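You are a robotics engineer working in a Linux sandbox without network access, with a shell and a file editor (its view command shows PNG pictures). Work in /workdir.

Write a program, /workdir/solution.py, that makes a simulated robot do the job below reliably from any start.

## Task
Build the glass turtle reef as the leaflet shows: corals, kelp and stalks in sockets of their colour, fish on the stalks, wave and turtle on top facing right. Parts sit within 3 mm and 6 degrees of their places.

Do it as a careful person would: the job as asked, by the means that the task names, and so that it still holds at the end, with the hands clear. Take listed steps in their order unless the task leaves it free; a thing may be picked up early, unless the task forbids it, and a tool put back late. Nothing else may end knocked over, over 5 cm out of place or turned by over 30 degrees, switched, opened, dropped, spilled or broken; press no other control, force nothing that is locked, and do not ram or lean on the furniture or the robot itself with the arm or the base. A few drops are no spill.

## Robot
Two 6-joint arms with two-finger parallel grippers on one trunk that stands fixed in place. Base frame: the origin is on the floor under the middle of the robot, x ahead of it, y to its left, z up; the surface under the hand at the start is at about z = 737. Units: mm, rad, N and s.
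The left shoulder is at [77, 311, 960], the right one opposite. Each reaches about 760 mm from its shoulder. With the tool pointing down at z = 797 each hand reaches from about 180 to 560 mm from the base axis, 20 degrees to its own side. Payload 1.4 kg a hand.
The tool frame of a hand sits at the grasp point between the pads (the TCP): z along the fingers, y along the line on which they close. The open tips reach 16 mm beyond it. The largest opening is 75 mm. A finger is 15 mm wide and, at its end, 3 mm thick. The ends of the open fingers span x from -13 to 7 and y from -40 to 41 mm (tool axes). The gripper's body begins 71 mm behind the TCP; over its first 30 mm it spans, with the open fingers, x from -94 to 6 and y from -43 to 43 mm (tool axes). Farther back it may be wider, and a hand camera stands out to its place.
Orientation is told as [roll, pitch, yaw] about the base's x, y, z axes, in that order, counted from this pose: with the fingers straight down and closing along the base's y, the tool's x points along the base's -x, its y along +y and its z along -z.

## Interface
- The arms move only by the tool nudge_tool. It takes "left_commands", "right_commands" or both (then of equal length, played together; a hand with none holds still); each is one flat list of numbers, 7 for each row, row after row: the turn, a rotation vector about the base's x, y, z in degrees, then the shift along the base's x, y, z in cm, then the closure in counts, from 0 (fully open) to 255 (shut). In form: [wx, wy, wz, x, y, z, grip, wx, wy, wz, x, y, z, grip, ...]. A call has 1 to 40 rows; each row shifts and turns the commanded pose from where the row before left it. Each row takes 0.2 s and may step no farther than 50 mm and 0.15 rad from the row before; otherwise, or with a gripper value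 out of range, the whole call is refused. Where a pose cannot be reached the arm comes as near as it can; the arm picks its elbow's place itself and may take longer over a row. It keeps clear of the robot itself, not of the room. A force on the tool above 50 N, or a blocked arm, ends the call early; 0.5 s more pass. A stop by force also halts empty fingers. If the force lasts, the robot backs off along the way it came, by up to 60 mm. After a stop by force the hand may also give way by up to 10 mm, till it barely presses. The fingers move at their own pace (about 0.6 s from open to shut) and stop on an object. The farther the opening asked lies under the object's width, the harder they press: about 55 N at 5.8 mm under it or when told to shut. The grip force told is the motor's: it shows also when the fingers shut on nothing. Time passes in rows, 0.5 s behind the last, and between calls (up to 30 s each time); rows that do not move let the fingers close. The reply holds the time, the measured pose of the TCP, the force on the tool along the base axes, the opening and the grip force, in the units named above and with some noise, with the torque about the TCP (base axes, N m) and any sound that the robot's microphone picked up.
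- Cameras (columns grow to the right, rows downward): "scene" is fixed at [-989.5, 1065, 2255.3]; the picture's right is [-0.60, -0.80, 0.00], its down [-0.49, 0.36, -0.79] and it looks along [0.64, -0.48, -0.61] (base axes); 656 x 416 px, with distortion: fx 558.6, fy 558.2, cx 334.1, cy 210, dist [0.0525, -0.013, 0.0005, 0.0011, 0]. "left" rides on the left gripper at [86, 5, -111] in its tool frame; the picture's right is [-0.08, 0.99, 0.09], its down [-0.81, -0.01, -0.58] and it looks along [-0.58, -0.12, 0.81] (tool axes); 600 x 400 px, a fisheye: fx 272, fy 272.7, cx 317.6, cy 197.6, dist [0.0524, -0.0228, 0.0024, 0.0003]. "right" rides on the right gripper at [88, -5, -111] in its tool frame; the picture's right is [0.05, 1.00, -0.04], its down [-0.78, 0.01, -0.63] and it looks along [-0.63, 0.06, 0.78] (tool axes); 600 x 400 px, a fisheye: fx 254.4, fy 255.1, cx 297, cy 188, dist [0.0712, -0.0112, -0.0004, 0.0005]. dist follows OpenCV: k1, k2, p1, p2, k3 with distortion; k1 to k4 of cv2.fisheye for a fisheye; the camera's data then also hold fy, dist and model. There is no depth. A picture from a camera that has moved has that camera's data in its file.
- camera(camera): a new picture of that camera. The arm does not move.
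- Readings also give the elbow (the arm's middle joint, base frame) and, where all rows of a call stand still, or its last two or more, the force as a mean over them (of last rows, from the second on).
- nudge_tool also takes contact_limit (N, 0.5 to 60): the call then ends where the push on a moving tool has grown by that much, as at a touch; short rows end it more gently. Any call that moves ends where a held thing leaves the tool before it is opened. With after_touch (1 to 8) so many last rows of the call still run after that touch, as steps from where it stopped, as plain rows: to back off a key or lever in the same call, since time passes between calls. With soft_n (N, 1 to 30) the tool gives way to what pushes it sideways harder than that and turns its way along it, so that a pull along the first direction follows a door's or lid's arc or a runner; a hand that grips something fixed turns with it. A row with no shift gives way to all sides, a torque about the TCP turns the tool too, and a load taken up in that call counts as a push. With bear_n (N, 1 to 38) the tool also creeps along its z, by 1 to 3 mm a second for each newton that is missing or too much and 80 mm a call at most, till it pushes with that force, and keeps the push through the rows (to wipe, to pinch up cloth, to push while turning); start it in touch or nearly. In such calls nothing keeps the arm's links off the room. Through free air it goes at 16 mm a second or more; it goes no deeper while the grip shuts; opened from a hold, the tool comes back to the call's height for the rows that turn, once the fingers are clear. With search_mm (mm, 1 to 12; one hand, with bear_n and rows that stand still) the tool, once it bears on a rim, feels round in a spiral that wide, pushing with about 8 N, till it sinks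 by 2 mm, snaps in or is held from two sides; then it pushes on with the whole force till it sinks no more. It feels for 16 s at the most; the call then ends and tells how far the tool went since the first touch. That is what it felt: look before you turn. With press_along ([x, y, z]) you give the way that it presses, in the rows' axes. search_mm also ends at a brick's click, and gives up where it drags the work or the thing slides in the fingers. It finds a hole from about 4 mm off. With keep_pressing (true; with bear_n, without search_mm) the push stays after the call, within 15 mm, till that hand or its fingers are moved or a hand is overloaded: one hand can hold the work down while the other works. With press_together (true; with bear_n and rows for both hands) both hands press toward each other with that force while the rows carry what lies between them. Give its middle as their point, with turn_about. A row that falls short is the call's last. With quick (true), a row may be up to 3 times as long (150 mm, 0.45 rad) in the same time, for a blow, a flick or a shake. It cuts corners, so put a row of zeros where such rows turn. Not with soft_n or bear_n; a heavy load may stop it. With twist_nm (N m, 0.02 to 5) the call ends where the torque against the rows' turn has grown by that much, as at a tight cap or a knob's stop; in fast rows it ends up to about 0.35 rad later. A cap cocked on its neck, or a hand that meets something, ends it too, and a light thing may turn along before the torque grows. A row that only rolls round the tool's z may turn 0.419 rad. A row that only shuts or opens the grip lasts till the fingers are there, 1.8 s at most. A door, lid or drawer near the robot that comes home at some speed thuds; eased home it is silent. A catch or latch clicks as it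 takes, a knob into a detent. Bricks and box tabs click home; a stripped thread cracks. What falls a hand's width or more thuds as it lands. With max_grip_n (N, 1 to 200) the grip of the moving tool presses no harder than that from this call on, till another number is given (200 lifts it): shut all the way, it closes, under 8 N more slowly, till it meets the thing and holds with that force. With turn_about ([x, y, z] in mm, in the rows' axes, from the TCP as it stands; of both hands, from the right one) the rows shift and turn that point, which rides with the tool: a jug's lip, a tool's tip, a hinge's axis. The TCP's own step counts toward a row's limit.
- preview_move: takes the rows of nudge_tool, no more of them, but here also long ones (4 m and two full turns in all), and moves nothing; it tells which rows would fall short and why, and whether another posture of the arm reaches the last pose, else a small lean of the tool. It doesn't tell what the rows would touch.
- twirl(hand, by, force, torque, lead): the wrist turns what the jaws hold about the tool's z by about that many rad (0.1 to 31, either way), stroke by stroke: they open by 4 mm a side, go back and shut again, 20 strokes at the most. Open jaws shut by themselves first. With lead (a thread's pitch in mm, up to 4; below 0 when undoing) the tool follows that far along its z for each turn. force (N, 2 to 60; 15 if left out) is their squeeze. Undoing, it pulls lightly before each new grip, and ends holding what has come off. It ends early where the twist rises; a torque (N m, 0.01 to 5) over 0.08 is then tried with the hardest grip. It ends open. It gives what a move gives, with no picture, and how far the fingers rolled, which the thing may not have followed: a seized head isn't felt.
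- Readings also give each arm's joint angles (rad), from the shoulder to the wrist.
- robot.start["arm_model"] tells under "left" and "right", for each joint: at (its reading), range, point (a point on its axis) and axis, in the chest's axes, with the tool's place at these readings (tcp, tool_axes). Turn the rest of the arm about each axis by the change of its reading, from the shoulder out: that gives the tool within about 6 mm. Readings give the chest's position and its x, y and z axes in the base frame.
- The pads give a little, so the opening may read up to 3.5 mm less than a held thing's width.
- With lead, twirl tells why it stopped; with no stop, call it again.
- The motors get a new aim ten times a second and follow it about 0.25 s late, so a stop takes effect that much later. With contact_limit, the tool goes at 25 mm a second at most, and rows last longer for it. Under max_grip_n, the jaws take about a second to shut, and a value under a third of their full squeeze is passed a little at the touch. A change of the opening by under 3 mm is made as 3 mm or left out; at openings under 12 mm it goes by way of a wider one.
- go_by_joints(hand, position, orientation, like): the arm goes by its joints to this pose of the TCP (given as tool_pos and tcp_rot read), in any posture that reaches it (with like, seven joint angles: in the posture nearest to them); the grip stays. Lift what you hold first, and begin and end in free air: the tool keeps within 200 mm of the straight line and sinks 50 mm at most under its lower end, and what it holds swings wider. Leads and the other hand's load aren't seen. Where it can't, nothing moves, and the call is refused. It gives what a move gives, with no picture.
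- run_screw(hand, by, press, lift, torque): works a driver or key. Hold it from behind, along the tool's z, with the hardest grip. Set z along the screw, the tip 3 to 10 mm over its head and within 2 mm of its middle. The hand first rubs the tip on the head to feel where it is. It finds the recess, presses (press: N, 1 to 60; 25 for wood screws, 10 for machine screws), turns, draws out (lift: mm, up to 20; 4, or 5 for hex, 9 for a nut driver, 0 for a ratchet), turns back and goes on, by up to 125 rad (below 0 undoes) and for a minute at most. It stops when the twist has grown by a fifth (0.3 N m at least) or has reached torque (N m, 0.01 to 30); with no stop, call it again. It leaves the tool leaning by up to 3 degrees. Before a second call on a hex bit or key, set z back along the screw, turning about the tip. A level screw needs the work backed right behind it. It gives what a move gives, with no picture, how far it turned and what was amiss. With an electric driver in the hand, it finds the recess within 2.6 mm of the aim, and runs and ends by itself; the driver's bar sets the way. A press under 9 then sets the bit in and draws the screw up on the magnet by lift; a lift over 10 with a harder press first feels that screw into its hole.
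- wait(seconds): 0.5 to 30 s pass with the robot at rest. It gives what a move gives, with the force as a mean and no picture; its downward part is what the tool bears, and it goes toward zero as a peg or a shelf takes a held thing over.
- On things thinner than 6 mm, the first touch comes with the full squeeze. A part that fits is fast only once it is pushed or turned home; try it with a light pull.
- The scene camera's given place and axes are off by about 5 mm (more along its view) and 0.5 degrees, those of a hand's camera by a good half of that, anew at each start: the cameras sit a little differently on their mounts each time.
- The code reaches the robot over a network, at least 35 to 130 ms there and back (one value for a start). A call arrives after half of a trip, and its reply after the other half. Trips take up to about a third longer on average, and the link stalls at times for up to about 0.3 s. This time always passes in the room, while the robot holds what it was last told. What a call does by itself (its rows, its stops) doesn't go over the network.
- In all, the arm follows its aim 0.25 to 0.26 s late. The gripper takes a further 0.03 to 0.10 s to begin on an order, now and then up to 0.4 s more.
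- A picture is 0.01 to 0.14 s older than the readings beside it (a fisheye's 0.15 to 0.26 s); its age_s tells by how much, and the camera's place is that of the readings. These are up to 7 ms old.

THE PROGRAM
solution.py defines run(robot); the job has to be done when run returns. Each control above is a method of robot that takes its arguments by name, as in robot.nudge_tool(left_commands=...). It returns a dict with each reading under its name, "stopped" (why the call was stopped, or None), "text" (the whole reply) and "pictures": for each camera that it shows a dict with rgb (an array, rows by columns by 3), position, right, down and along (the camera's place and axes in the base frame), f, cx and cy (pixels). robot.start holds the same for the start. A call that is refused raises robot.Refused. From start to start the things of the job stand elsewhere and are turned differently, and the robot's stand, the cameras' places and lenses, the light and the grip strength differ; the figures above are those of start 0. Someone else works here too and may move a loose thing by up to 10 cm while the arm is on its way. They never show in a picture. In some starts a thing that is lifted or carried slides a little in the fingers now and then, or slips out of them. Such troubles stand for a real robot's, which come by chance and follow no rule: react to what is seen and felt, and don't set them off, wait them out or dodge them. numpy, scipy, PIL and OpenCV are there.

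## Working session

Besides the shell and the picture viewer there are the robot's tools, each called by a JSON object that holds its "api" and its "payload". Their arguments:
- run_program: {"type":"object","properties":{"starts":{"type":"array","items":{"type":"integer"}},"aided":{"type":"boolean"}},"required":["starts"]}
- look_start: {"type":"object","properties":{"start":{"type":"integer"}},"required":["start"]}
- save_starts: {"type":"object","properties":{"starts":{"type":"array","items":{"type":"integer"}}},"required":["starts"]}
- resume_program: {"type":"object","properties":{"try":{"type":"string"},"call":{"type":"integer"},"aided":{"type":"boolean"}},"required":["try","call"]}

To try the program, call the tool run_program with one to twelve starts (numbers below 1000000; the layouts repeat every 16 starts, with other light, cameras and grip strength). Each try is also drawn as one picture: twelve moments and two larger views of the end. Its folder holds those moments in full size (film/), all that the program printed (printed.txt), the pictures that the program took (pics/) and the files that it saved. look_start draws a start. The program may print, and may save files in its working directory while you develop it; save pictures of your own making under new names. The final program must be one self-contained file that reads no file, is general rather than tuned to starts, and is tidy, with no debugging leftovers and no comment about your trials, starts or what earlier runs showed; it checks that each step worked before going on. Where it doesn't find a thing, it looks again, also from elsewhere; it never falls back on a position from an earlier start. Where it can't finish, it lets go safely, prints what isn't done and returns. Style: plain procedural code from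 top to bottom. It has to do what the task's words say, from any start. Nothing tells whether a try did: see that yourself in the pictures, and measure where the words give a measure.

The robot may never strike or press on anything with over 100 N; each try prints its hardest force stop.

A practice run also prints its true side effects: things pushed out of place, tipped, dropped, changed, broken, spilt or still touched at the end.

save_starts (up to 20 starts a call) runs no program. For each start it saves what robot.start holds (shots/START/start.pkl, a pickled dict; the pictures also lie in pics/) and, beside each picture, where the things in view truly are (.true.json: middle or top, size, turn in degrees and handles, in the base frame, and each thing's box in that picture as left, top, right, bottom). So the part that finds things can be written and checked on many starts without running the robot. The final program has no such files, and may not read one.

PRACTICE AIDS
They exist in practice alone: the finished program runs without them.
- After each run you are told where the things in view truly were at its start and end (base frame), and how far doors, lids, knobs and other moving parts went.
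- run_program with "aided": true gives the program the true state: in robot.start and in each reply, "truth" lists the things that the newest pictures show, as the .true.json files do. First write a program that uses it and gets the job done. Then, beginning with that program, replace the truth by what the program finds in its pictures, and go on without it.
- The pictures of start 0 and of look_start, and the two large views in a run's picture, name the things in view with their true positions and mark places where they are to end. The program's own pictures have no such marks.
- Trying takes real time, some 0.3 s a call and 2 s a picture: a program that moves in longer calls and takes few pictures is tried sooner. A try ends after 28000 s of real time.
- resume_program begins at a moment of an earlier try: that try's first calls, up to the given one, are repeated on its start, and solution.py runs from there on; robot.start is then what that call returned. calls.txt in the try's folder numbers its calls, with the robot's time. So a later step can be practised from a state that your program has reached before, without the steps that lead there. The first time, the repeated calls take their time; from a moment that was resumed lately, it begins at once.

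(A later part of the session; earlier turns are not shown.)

View /workdir/tmp/m.png

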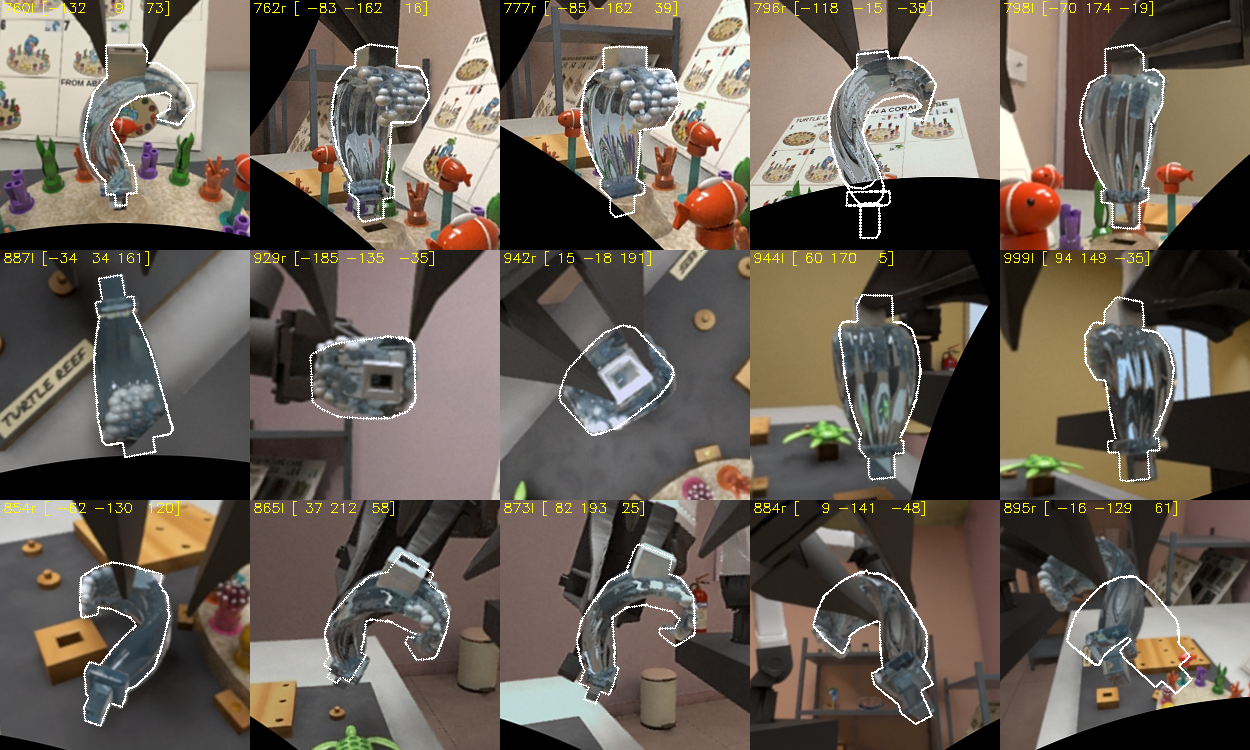

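```bash
cd /workdir && wc -l src/*.py && cat src/a_geom.py src/b_kit.py src/b_parts.py src/c_state.py
```

```text
  167 src/a_geom.py
   68 src/b_kit.py
  124 src/b_parts.py
  123 src/c_state.py
  203 src/d_see.py
  395 src/e_find.py
   74 src/f_move.py
  211 src/g_plan.py
   97 src/h_survey.py
  169 src/i_grip.py
  211 src/j_handle.py
  128 src/z_run.py
 1970 total
from functools import lru_cache
from itertools import islice

import cv2
import numpy as np
from scipy import ndimage
from scipy.linalg import block_diag
from scipy.optimize import linear_sum_assignment
from scipy.spatial import ConvexHull, cKDTree
from scipy.spatial.transform import Rotation

# ---------------------------------------------------------------- poses (4 x 4, mm)

HANDS = ("left", "right")
DOWN = np.diag([-1.0, 1.0, -1.0])
EX, EY, EZ = np.eye(3)


def unit(v):
    return v / (np.linalg.norm(v, axis=-1, keepdims=True) + 1e-12)


def turn(vector):
    vector = np.array(vector, float)
    return cv2.Rodrigues(vector)[0] if vector.ndim == 1 else Rotation.from_rotvec(vector).as_matrix()


def turn_vector(matrix):
    return Rotation.from_matrix(matrix).as_rotvec()


def pose(axes=None, place=(0, 0, 0)):
    axes = np.eye(3) if axes is None else np.asarray(axes)
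    place = np.asarray(place, float)
    out = np.zeros(np.broadcast_shapes(axes.shape[:-2], place.shape[:-1]) + (4, 4))
    out[..., :3, :3] = axes
    out[..., :3, 3] = place
    out[..., 3, 3] = 1
    return out


def inverse(t):
    return np.linalg.inv(t)


def apply(t, points):
    """The points as seen from outside a pose, or from outside each of many poses."""
    turned = np.asarray(points, t.dtype) @ np.swapaxes(t[..., :3, :3], -1, -2)
    return turned + (t[:3, 3] if t.ndim == 2 else t[..., None, :3, 3])


def shifted(t, by):
    out = np.array(t)
    out[..., :3, 3] += by
    return out


def nudged(t, step):
    """The pose turned about its own origin by step[:3] and shifted by step[3:], both in outer axes."""
    return pose(turn(step[..., :3]) @ t[..., :3, :3], t[..., :3, 3] + step[..., 3:6])


def difference(a, b):
    """The step that nudges b into a."""
    return np.r_[turn_vector(a[:3, :3] @ b[:3, :3].T), a[:3, 3] - b[:3, 3]]


def wrap(angle):
    return (angle + np.pi) % (2 * np.pi) - np.pi


def tool_axes(yaw, lean):
    """Fingers that close on a level line and lean from straight down toward the heading yaw."""
    yaw, lean = np.broadcast_arrays(np.asarray(yaw, float), np.asarray(lean, float))
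    y = np.stack([-np.sin(yaw), np.cos(yaw), 0 * yaw], -1)
    z = np.stack([np.cos(yaw) * np.sin(lean), np.sin(yaw) * np.sin(lean), -np.cos(lean)], -1)
    return np.stack([np.cross(y, z), y, z], -1)


# ---------------------------------------------------------------- the arms

ARM_FOOT = {"left": np.array([60.0, 300.0, 960.0]), "right": np.array([60.0, -300.0, 960.0])}
LINKS = np.array([[0, 0, 0], [20, 0, 0], [0, 0, 264], [-60, 0, 245], [0, 0, 74], [0, 0, 0], [44, 0, 166.3]], float)
AXES = np.array([EZ, EY, EY, EY, -EX, EZ])
JOINT_LOW = np.array([-2.0, -1.45, 0.55, -1.47, -1.45, -1.98])
JOINT_HIGH = np.array([2.0, 1.98, 2.8, 1.47, 1.45, 1.98])


def arm_chain(hand, q):
    """The poses of the six links and of the tool."""
    links = [pose(None, ARM_FOOT[hand])]
    for j in range(6):
        links.append(links[-1] @ pose(turn(AXES[j] * q[..., j, None]), LINKS[j]))
    return links[1:] + [links[-1] @ pose(None, LINKS[6])]


def arm_joints(hand, t):
    """Joint angles for tool poses, and how far (rad) they stay inside their ranges; below 0 is out of reach."""
    x, z = t[..., :3, 0], t[..., :3, 2]
    wrist = t[..., :3, 3] - LINKS[6, 0] * x - LINKS[6, 2] * z - ARM_FOOT[hand]
    q1 = np.arctan2(wrist[..., 1], wrist[..., 0])
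    out = np.stack([np.cos(q1), np.sin(q1), 0 * q1], -1)
    side = np.cross(EZ, out)
    slope = np.arctan2((z * out).sum(-1), z[..., 2]) % (2 * np.pi)
    q5 = np.arcsin(np.clip((z * side).sum(-1), -1, 1))
    ahead = np.hypot(wrist[..., 0], wrist[..., 1]) - LINKS[1, 0] - LINKS[4, 2] * np.sin(slope)
    up = wrist[..., 2] - LINKS[4, 2] * np.cos(slope)
    upper, fore = LINKS[2, 2], np.linalg.norm(LINKS[3])
    cosine = (ahead ** 2 + up ** 2 - upper ** 2 - fore ** 2) / (2 * upper * fore)
    bend = np.arccos(np.clip(cosine, -1, 1))
    q2 = np.arctan2(ahead, up) - np.arctan2(fore * np.sin(bend), upper + fore * np.cos(bend))
    q3 = bend - np.arctan2(LINKS[3, 0], LINKS[3, 2])
    x0 = out * np.cos(slope)[..., None] - EZ * np.sin(slope)[..., None]
    q6 = np.arctan2((np.cross(x0, x) * z).sum(-1), (x0 * x).sum(-1))
    q = np.stack([q1, q2, q3, slope - q2 - q3, q5, q6], -1)
    room = np.minimum(q - JOINT_LOW, JOINT_HIGH - q).min(-1) - np.maximum(cosine - 1, 0)
    return q, room


# ---------------------------------------------------------------- cameras


def camera_pose(picture):
    axes = np.column_stack([picture["right"], picture["down"], picture["along"]])
    return pose(Rotation.from_matrix(axes).as_matrix(), picture["position"])


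def project(lens, points):
    """Pixels of points given in the camera's axes."""
    k = lens["dist"]
    x, y, z = points[..., 0], points[..., 1], points[..., 2]
    if lens["model"] == "fisheye":
        r = np.hypot(x, y) + 1e-9
        angle = np.minimum(np.arctan2(r, z), 1.7)
        a2 = angle * angle
        gain = angle * (1 + a2 * (k[0] + a2 * (k[1] + a2 * (k[2] + a2 * k[3])))) / r
        u, v = x * gain, y * gain
    else:
        x, y = x / np.maximum(z, 1), y / np.maximum(z, 1)
        r2 = np.minimum(x * x + y * y, 1.5)
        gain = 1 + r2 * (k[0] + r2 * (k[1] + r2 * k[4]))
        u = x * gain + 2 * k[2] * x * y + k[3] * (r2 + 2 * x * x)
        v = y * gain + k[2] * (r2 + 2 * y * y) + 2 * k[3] * x * y
    return np.stack([lens["f"] * u + lens["cx"], lens["fy"] * v + lens["cy"]], -1)


def rays(lens, pixels):
    """Unit directions, in the camera's axes, through pixels of a fisheye."""
    k = lens["dist"]
    pixels = np.asarray(pixels, float)
    u, v = (pixels[..., 0] - lens["cx"]) / lens["f"], (pixels[..., 1] - lens["cy"]) / lens["fy"]
    r = np.hypot(u, v) + 1e-9
    angle = r
    for _ in range(8):
        a2 = angle * angle
        angle = r / (1 + a2 * (k[0] + a2 * (k[1] + a2 * (k[2] + a2 * k[3]))))
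    return np.stack([u / r * np.sin(angle), v / r * np.sin(angle), np.cos(angle)], -1)


def sample(image, pixels):
    """The image between its pixels; 0 outside."""
    flat = np.asarray(pixels, np.float32).reshape(-1, 2)
    count = len(flat)
    grid = np.zeros((count // 512 + 1, 512, 2), np.float32)
    grid.reshape(-1, 2)[:count] = flat
    values = cv2.remap(image, grid, None, cv2.INTER_LINEAR)
    return values.reshape((-1,) + image.shape[2:])[:count].reshape(np.shape(pixels)[:-1] + image.shape[2:])


# ---------------------------------------------------------------- the kit
# Board frame: origin on the mat under the middle between the racks, x away from the robot, y to its left.
# These are the kit's proportions; its size and place are measured at each start.

COLOURS = dict(mat=(81, 80, 80), table=(168, 165, 162), wood=(188, 142, 96), sand=(226, 214, 188),
               label=(212, 203, 178), hole=(60, 45, 30), gold=(150, 102, 36), teal=(72, 178, 170),
               orange=(222, 130, 76), green=(78, 147, 66), purple=(145, 87, 172), pink=(222, 118, 164),
               yellow=(230, 205, 82))
SOCKETS = np.array([
    (67.30, 0.83), (63.37, 32.97), (51.00, 63.77), (28.33, 87.49), (-3.67, 93.43),
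    (-31.61, 76.34), (-48.42, 48.64), (-56.41, 16.35), (-56.29, -17.18), (-48.15, -49.25),
    (-31.16, -76.80), (-3.15, -93.54), (28.86, -87.22), (51.25, -63.17), (63.54, -32.33)])
RINGS = "teal orange green purple teal orange pink yellow yellow pink purple teal orange green purple".split()
RACK_HOLES = np.array([(x, y) for x in (-66.0, 0.0, 66.0) for y in (-265, -215, -165, 165, 215, 265)])
RACK_TOP, BASE_TOP, TABLE_TOP = 17.1, 19.6, -9.5
RACK_ENTRIES, SOCKET_ENTRIES = np.insert(RACK_HOLES, 2, RACK_TOP, 1), np.insert(SOCKETS, 2, BASE_TOP, 1)
MAT = (-197.8, 103.9, -292.4, 292.6)
RACKS = [(-80.9, 81.6, 150.0, 280.4), (-80.9, 81.6, -280.4, -150.0)]
MOUND_SLOT = np.array([5.0, 0.0, 40.2])
WAVE_STAND = np.array([-146.05, 80.25, 18.9])
TURTLE_STAND = np.array([-146.0, -70.6, 18.9])
FISH_STANDS = np.array([(-136.3, y, 7.4) for y in (250.3, 179.2, -189.8)])
LEAFLET_FOOT, LEAFLET_HEIGHT = 108.0, 240.0
BASE_RADII = np.array([77.3, 109.5])
CLEATS = [(-79.3, 0.0, 180.0), (-57.5, 81.5, 145.0), (5.0, 115.5, 90.0), (67.5, 81.5, 35.0),
          (-57.5, -81.5, -145.0), (5.0, -115.5, -90.0), (67.5, -81.5, -35.0)]
CLEAT_SIZE = (5.5, 11.3, 7.5)


def board_edges():
    """Points on the board's sharp edges: place, outward direction, inner and outer colour, strictness."""
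    rows = []

    def oval(middle, radii, count, inner, outer, strict):
        for a in np.arange(count) * 2 * np.pi / count:
            way = np.array([np.cos(a), np.sin(a)])
            rows.append(np.r_[middle + np.r_[way * radii, 0], unit(way / radii), 0,
                              COLOURS[inner], COLOURS[outer], strict])

    def frame(middle, half, gap, inner, outer, strict, yaw=0.0):
        axes = turn(EZ * np.radians(yaw)).T
        for k in (0, 1):
            count = max(2, round(2 * half[1 - k] / gap) - 1)
            for side in (-1, 1):
                for along in np.linspace(-1, 1, count + 2)[1:-1]:
                    rows.append(np.r_[middle + axes[k] * side * half[k] + axes[1 - k] * along * half[1 - k],
                                      axes[k] * side, COLOURS[inner], COLOURS[outer], strict])

    def slab(box, z, *look):
        frame(np.array([sum(box[:2]) / 2, sum(box[2:]) / 2, z]), ((box[1] - box[0]) / 2, (box[3] - box[2]) / 2), *look)

    for place, colour in zip(SOCKETS, RINGS):
        oval(np.r_[place, BASE_TOP], 10.66, 20, colour, "sand", 0.8)
    oval(np.r_[MOUND_SLOT[:2], BASE_TOP], BASE_RADII, 64, "sand", "mat", 0.1)
    for rack in RACKS:
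        slab(rack, RACK_TOP, 6, "wood", "mat", 0.2)
    slab(MAT, 0, 9, "mat", "table", 0.2)
    slab((-195.5, -180.0, 198.1, 284.1), 0, 6, "label", "mat", 0.7)
    slab((-43.9, -34.5, -13.3, 13.3), BASE_TOP, 4, "gold", "sand", 0.7)
    frame(WAVE_STAND, (18.8, 17.1), 5, "wood", "mat", 0.2)
    frame(WAVE_STAND, (7.85, 5.0), 3, "hole", "wood", 0.2)
    frame(MOUND_SLOT, (7.57, 4.71), 3, "hole", "sand", 0.6)
    return np.array(rows)


EDGES = board_edges()


# ---------------------------------------------------------------- the parts
# Each part is a few convex pieces in a frame of its own: origin at its foot, z up, x the way it faces.
# A piece has a colour and a weight that tells how closely it follows the true outline.

WOOD_HUE = 33
# For each colour: its usual hue and saturation, how far a pixel's hue may be off, and the least share of that saturation.
HUES = dict(red=(8, 0.6, 12, 0.72), orange=(21, 0.7, 11, 0.72), yellow=(45, 0.68, 12, 0.72), green=(100, 0.52, 32, 0.48),
            teal=(158, 0.35, 32, 0.33), purple=(294, 0.42, 38, 0.48), pink=(-10, 0.45, 23, 0.38))
BALL = 1.02 * np.array([(np.sqrt(1 - z * z) * np.cos(2.4 * k), np.sqrt(1 - z * z) * np.sin(2.4 * k), z)
                        for k, z in enumerate(np.linspace(-0.99, 0.99, 90))])


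def box_corners(low, high):
    return np.array([(x, y, z) for x in (low[0], high[0]) for y in (low[1], high[1]) for z in (low[2], high[2])], float)


def block(x, y, bottom, top):
    return box_corners((-x, -y, bottom), (x, y, top))


def drum(*rims):
    """A round body through these rims: radius (or the two radii of an oval) and height."""
    angles = np.arange(20) * np.pi / 10
    return np.vstack([np.c_[np.c_[np.cos(angles), np.sin(angles)] * r, np.full(20, z)] for r, z in rims])


def egg(*middle_and_radii):
    return BALL * middle_and_radii[3:] + middle_and_radii[:3]


def limb(*eggs):
    return [np.r_[egg(*a), egg(*b)] for a, b in zip(eggs, eggs[1:])]


def pieces(colour, weight, *bodies):
    return [dict(hull=body[ConvexHull(body).vertices], colour=colour, weight=weight) for body in bodies]


def coral(colour, weight, *crown):
    return (pieces(colour, 1, drum((3.8, 0), (3.8, 12.6)), drum((8.4, 12.6), (8.4, 20)))
            + pieces(colour, weight, *crown))


def turtle():
    flippers = (limb((16.1, 16.4, 20.8, 4.2, 4.2, 2.7), (17.3, 27.2, 19.8, 5.4, 5.4, 2.1),
                     (12, 37.9, 18.6, 4.8, 4.8, 1), (0, 46.6, 16.2, 1.2, 1.2, 0.7))
                + limb((-18.9, 12.9, 19.1, 5.1, 5.1, 1.6), (-27.7, 19.6, 16.4, 2, 2, 0.8)))
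    return pieces("green", 1, block(5.2, 3.6, 0, 12), block(9, 8, 12, 15), egg(0.2, 0, 22.4, 23.1, 18, 8.2),
                  egg(28.8, 0, 25.4, 8.8, 5.4, 5.8), *flippers, *(flipper * (1, -1, 1) for flipper in flippers))


def fish():
    tail = np.r_[box_corners((-14.5, -1.5, 14.6), (-14, 1.5, 18.6)), box_corners((-19.2, -1, 11.3), (-19, 1, 21.7))]
    return pieces("red", 1, drum((7.1, 0), (7.1, 9.1)), egg(0, 0, 16.6, 14.5, 7.4, 8), tail)


def wave():
    sections = ((-1.1, 23.6, 8.8, 10.6), (-6.2, 34.6, 10.3, 15), (-12.4, 49.9, 8.5, 20), (-14.7, 63.9, 6.6, 22.4),
                (-11.1, 76.3, 6.4, 22.9), (-2.8, 88, 4.5, 23.4), (7.5, 93.8, 4.3, 22.2), (24.6, 95.1, 3.7, 20.3),
                (33.7, 89.3, 4, 17), (38.5, 81.4, 3.2, 15.4), (35.4, 68.6, 1.6, 9.6), (25.5, 68.3, 1, 2.7))
    ribs = [np.r_[egg(x, half - r, z, r, r, r), egg(x, r - half, z, r, r, r)] for x, z, r, half in sections]
    body = [np.r_[a, b] for a, b in zip(ribs, ribs[1:])]
    return (pieces("glass", 1, block(4.2, 7.3, 0, 15.6), block(10.6, 11.6, 15.6, 22.2), *body[:7])
            + pieces("glass", 0.4, *body[7:]) + pieces("white", 0, block(10.6, 9.4, -17, 0) + SADDLE))


def saddle_creases():
    """Points on the edges of the wave's white saddle: place, direction and the normals of the two faces."""
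    rows = []
    for k in range(4):
        out, along = turn(EZ * k * np.pi / 2).T[:2]
        for half, side in (((10.6, 9.4, 0), out), ((5.4, 3.8, 0), EZ)):
            for t in np.linspace(-0.85, 0.85, int(1.5 * half[0])):
                rows.append(np.r_[SADDLE + (out + t * along) * half, along, EZ, side])
        rows += [np.r_[SADDLE + (out + along) * (10.6, 9.4, 0) - EZ * down, EZ, out, along] for down in range(1, 11)]
    return np.array(rows)


STALK_LENGTH = 62.4
SADDLE = np.array([3.75, 0.0, 111.3])
CREASES = saddle_creases()
SHAPES = dict(
    anemone=coral("pink", 0.1, drum((6.5, 20), (10.5, 37), (6, 42))),
    brain=coral("yellow", 1, egg(0, 0, 27.7, 11.1, 11.1, 10.6)),
    staghorn=coral("orange", 0, drum((3, 20), (9.9, 42), (4, 48.2))),
    sponge=coral("purple", 0.1, drum((8, 20), (8.8, 39), (6, 46.5))),
    kelp=coral("green", 0.05, drum((3, 20), (7, 35), (7, 52), (3, 68.7))),
    stalk=pieces("teal", 1, drum((3.78, 0), (3.78, STALK_LENGTH))),
    fish=fish(), wave=wave(), turtle=turtle())
PEGS = ("anemone", "brain", "staghorn", "sponge", "stalk", "kelp")


def core_points(shape):
    """Points well inside a part's coloured pieces."""
    random, points = np.random.default_rng(0), []
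    for piece in shape:
        if piece["colour"] == shape[0]["colour"]:
            hull, middle = piece["hull"], piece["hull"].mean(0)
            ends = random.choice(hull, (2, int(np.sqrt(ConvexHull(hull).area))))
            mixed = ends[0] + (ends[1] - ends[0]) * random.uniform(0, 0.5, (ends.shape[1], 1))
            inset = np.clip(1 - 4.5 / np.ptp(hull, axis=0), 0.3, 0.9) if piece["weight"] == 1 else (0.4, 0.4, 0.9)
            points.append(middle + (mixed - middle) * inset)
    return random.permutation(np.vstack(points))[:110]


CORES = {kind: core_points(shape) for kind, shape in SHAPES.items()}
FIXTURES = ([box_corners((x0, y0, 0), (x1, y1, z)) for (x0, x1, y0, y1), z in zip([MAT] + RACKS, (0, RACK_TOP, RACK_TOP))]
            + [drum((r, z)) + EX * MOUND_SLOT[0] for r, z in ((BASE_RADII + 1, BASE_TOP), (35, 28), (30, 35), (25, MOUND_SLOT[2]))]
            + [apply(pose(turn(EZ * np.radians(yaw)), (x, y, 0)), block(*CLEAT_SIZE[:2], 0, CLEAT_SIZE[2])) for x, y, yaw in CLEATS]
            + [block(18.8, 17.1, 0, 0) + WAVE_STAND, block(12.5, 13.5, 0, 0) + TURTLE_STAND]
            + [drum((r, z)) + place for place in FISH_STANDS for r, z in ((10.5, 0), (3.6, 7.3))])
DEPTHS = dict(dict.fromkeys(PEGS, 12.6), stalk=14.0, fish=9.0, wave=15.6, turtle=12.0)


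def leaflet():
    """The leaflet's steps in their order: each part, and where its foot enters and which way it faces."""
    pegs = [(kind, pose(None, SOCKET_ENTRIES[k])) for kind in PEGS for k in np.argsort(-SOCKETS[:, 0])
            if RINGS[k] == SHAPES[kind][0]["colour"]]
    top = BASE_TOP - DEPTHS["stalk"] + STALK_LENGTH
    fishes = [("fish", pose(turn(EZ * np.radians(yaw)), np.r_[SOCKETS[k], top])) for k, yaw in ((0, 90), (4, 180), (11, 0))]
    mound = pose(turn(-EZ * np.pi / 2), MOUND_SLOT)
    return pegs + fishes + [("wave", mound), ("turtle", mound @ pose(None, SADDLE - EZ * DEPTHS["wave"]))]


# ---------------------------------------------------------------- where the hands truly are
# The readings come from the motors. Every hand picture of the board tells the camera's true pose, and all
# of them together tell the board's place and size and each arm's joint zeros, footing and camera seat.

JOB = {}
ARM = {}
PLAY = np.radians([0.07, 0.0, 0.0, 0.0, 0.06, 0.05])
ARM_SPREAD = np.r_[np.radians([0.5, 0.5, 0.6, 2.5, 2.5, 3.0]), np.radians([0.3, 1.0, 0.3]), 5, 4, 5,
                   np.radians([0.25] * 3), 2.5, 2.5, 2.5]
SLOT = {"left": slice(5, 23), "right": slice(23, 41)}


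def read_pose(hand):
    reading = JOB["reading"]
    return pose(Rotation.from_euler("xyz", reading[hand + "_tcp_rot"]).as_matrix() @ DOWN, reading[hand + "_tool_pos"])


def other_hand(hand):
    return HANDS[hand == HANDS[0]]


def opening(hand):
    return JOB["reading"][hand + "_opening"]


def size():
    return JOB["fit"][4]


def begin(robot):
    usual = np.r_[470.0, 0.0, 755.0, 0.0, 1.0, np.zeros(36)]
    JOB.update(robot=robot, reading=robot.start, fit=usual.copy(), usual=usual, sightings=[],
               failures=[], hues=dict(HUES), random=np.random.default_rng(0),
               things=[dict(kind=kind, pose=None, hand=None, spot=None, goal=None, vague=False) for kind, _ in leaflet()],
               spread=np.r_[300.0, 300.0, 20.0, 1.0, 0.04, ARM_SPREAD, ARM_SPREAD])
    for hand in HANDS:
        now, lens = read_pose(hand), robot.start["pictures"][hand]
        pixels = np.indices(lens["rgb"].shape[:2])[::-1].transpose(1, 2, 0)
        ARM[hand] = dict(command=now, grip=0, slack=np.zeros(6), held=None, last=None, colours=dict(mat=[], sand=[], wood=[]),
                         seat=inverse(now) @ camera_pose(lens), lens=lens, rays=rays(lens, pixels))


def board_from_base(hand=None, fit=None):
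    fit = JOB["fit"] if fit is None else fit
    footing = nudged(np.eye(4), fit[SLOT[hand]][6:12]) if hand else np.eye(4)
    return footing @ inverse(pose(turn(EZ * fit[3]), fit[:3]))


def camera_seat(hand, fit=None):
    return nudged(ARM[hand]["seat"], (JOB["fit"] if fit is None else fit)[SLOT[hand]][12:18])


def joint_errors(hand, q, fit=None):
    """What the joints' zeros and the sag under the arm's weight add to their readings."""
    slope = q[..., 1] + q[..., 2] + q[..., 3]
    sag = np.zeros(np.shape(q))
    sag[..., 1] = 0.005 * np.sin(q[..., 1])
    sag[..., 3] = 0.011 * np.sin(slope) * np.cos(q[..., 4])
    sag[..., 4] = 0.003 * np.cos(slope) * np.sin(q[..., 4])
    return sag + (JOB["fit"] if fit is None else fit)[SLOT[hand]][:6]


def true_pose(hand, q, fit=None):
    return board_from_base(hand, fit) @ arm_chain(hand, q + joint_errors(hand, q, fit))[-1]


def motor_joints(hand, tools):
    """Joint readings that bring the tool to poses on the board, and the room left in the joints' ranges."""
    q = arm_joints(hand, inverse(board_from_base(hand)) @ tools)[0]
    q = q - joint_errors(hand, q)
    return q, np.minimum(q - JOINT_LOW, JOINT_HIGH - q).min(-1)


def local_error(hand, tool):
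    """What the last picture showed beyond the fit, fading with the way from there."""
    if ARM[hand]["last"] is None:
        return np.zeros(6)
    there, error = ARM[hand]["last"]
    way = difference(tool, there)
    return error * np.exp(-(np.linalg.norm(way[3:]) / 120) ** 2 - (np.linalg.norm(way[:3]) / 0.6) ** 2)


def tool_now(hand):
    tool = true_pose(hand, arm_joints(hand, read_pose(hand))[0] + ARM[hand]["slack"])
    return nudged(tool, local_error(hand, tool))


def wobble(hand, q):
    """The covariance of what the fit can't foretell of a camera's pose."""
    camera = true_pose(hand, q) @ camera_seat(hand)
    steps = np.array([difference(true_pose(hand, q + e) @ camera_seat(hand), camera)
                      for e in np.diag(np.radians([0.07, 0.05, 0.05, 0.07, 0.07, 0.08]))])
    return steps.T @ steps + np.diag([0.0006] * 3 + [0.25] * 3) ** 2


def sighting_error(sighting, fit):
    seen = pose(sighting["camera"][:3, :3], sighting["camera"][:3, 3] * fit[4] / sighting["size"])
    return difference(true_pose(sighting["hand"], sighting["q"], fit) @ camera_seat(sighting["hand"], fit), seen)


def sighting_slopes(sighting):
    slopes, error = np.zeros((6, 41)), sighting_error(sighting, JOB["fit"])
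    for k in [*range(5), *range(41)[SLOT[sighting["hand"]]]]:
        slopes[:, k] = (sighting_error(sighting, JOB["fit"] + 1e-5 * np.eye(41)[k]) - error) / 1e-5
    return slopes


def refit():
    few = len(JOB["sightings"]) < 12
    for _ in range(3 if few else 1):
        stiffness = np.diag(JOB["spread"] ** -2.0)
        pull = stiffness @ (JOB["fit"] - JOB["usual"])
        for sighting in JOB["sightings"]:
            if few or "slopes" not in sighting:
                sighting["slopes"] = sighting_slopes(sighting)
            error = sighting_error(sighting, JOB["fit"])
            weight = sighting["weight"] / (1 if few else 1 + error @ sighting["weight"] @ error / 30)
            stiffness += sighting["slopes"].T @ weight @ sighting["slopes"]
            pull += sighting["slopes"].T @ weight @ error
        JOB["doubt"] = np.linalg.inv(stiffness)
        JOB["fit"] = JOB["fit"] - JOB["doubt"] @ pull
```

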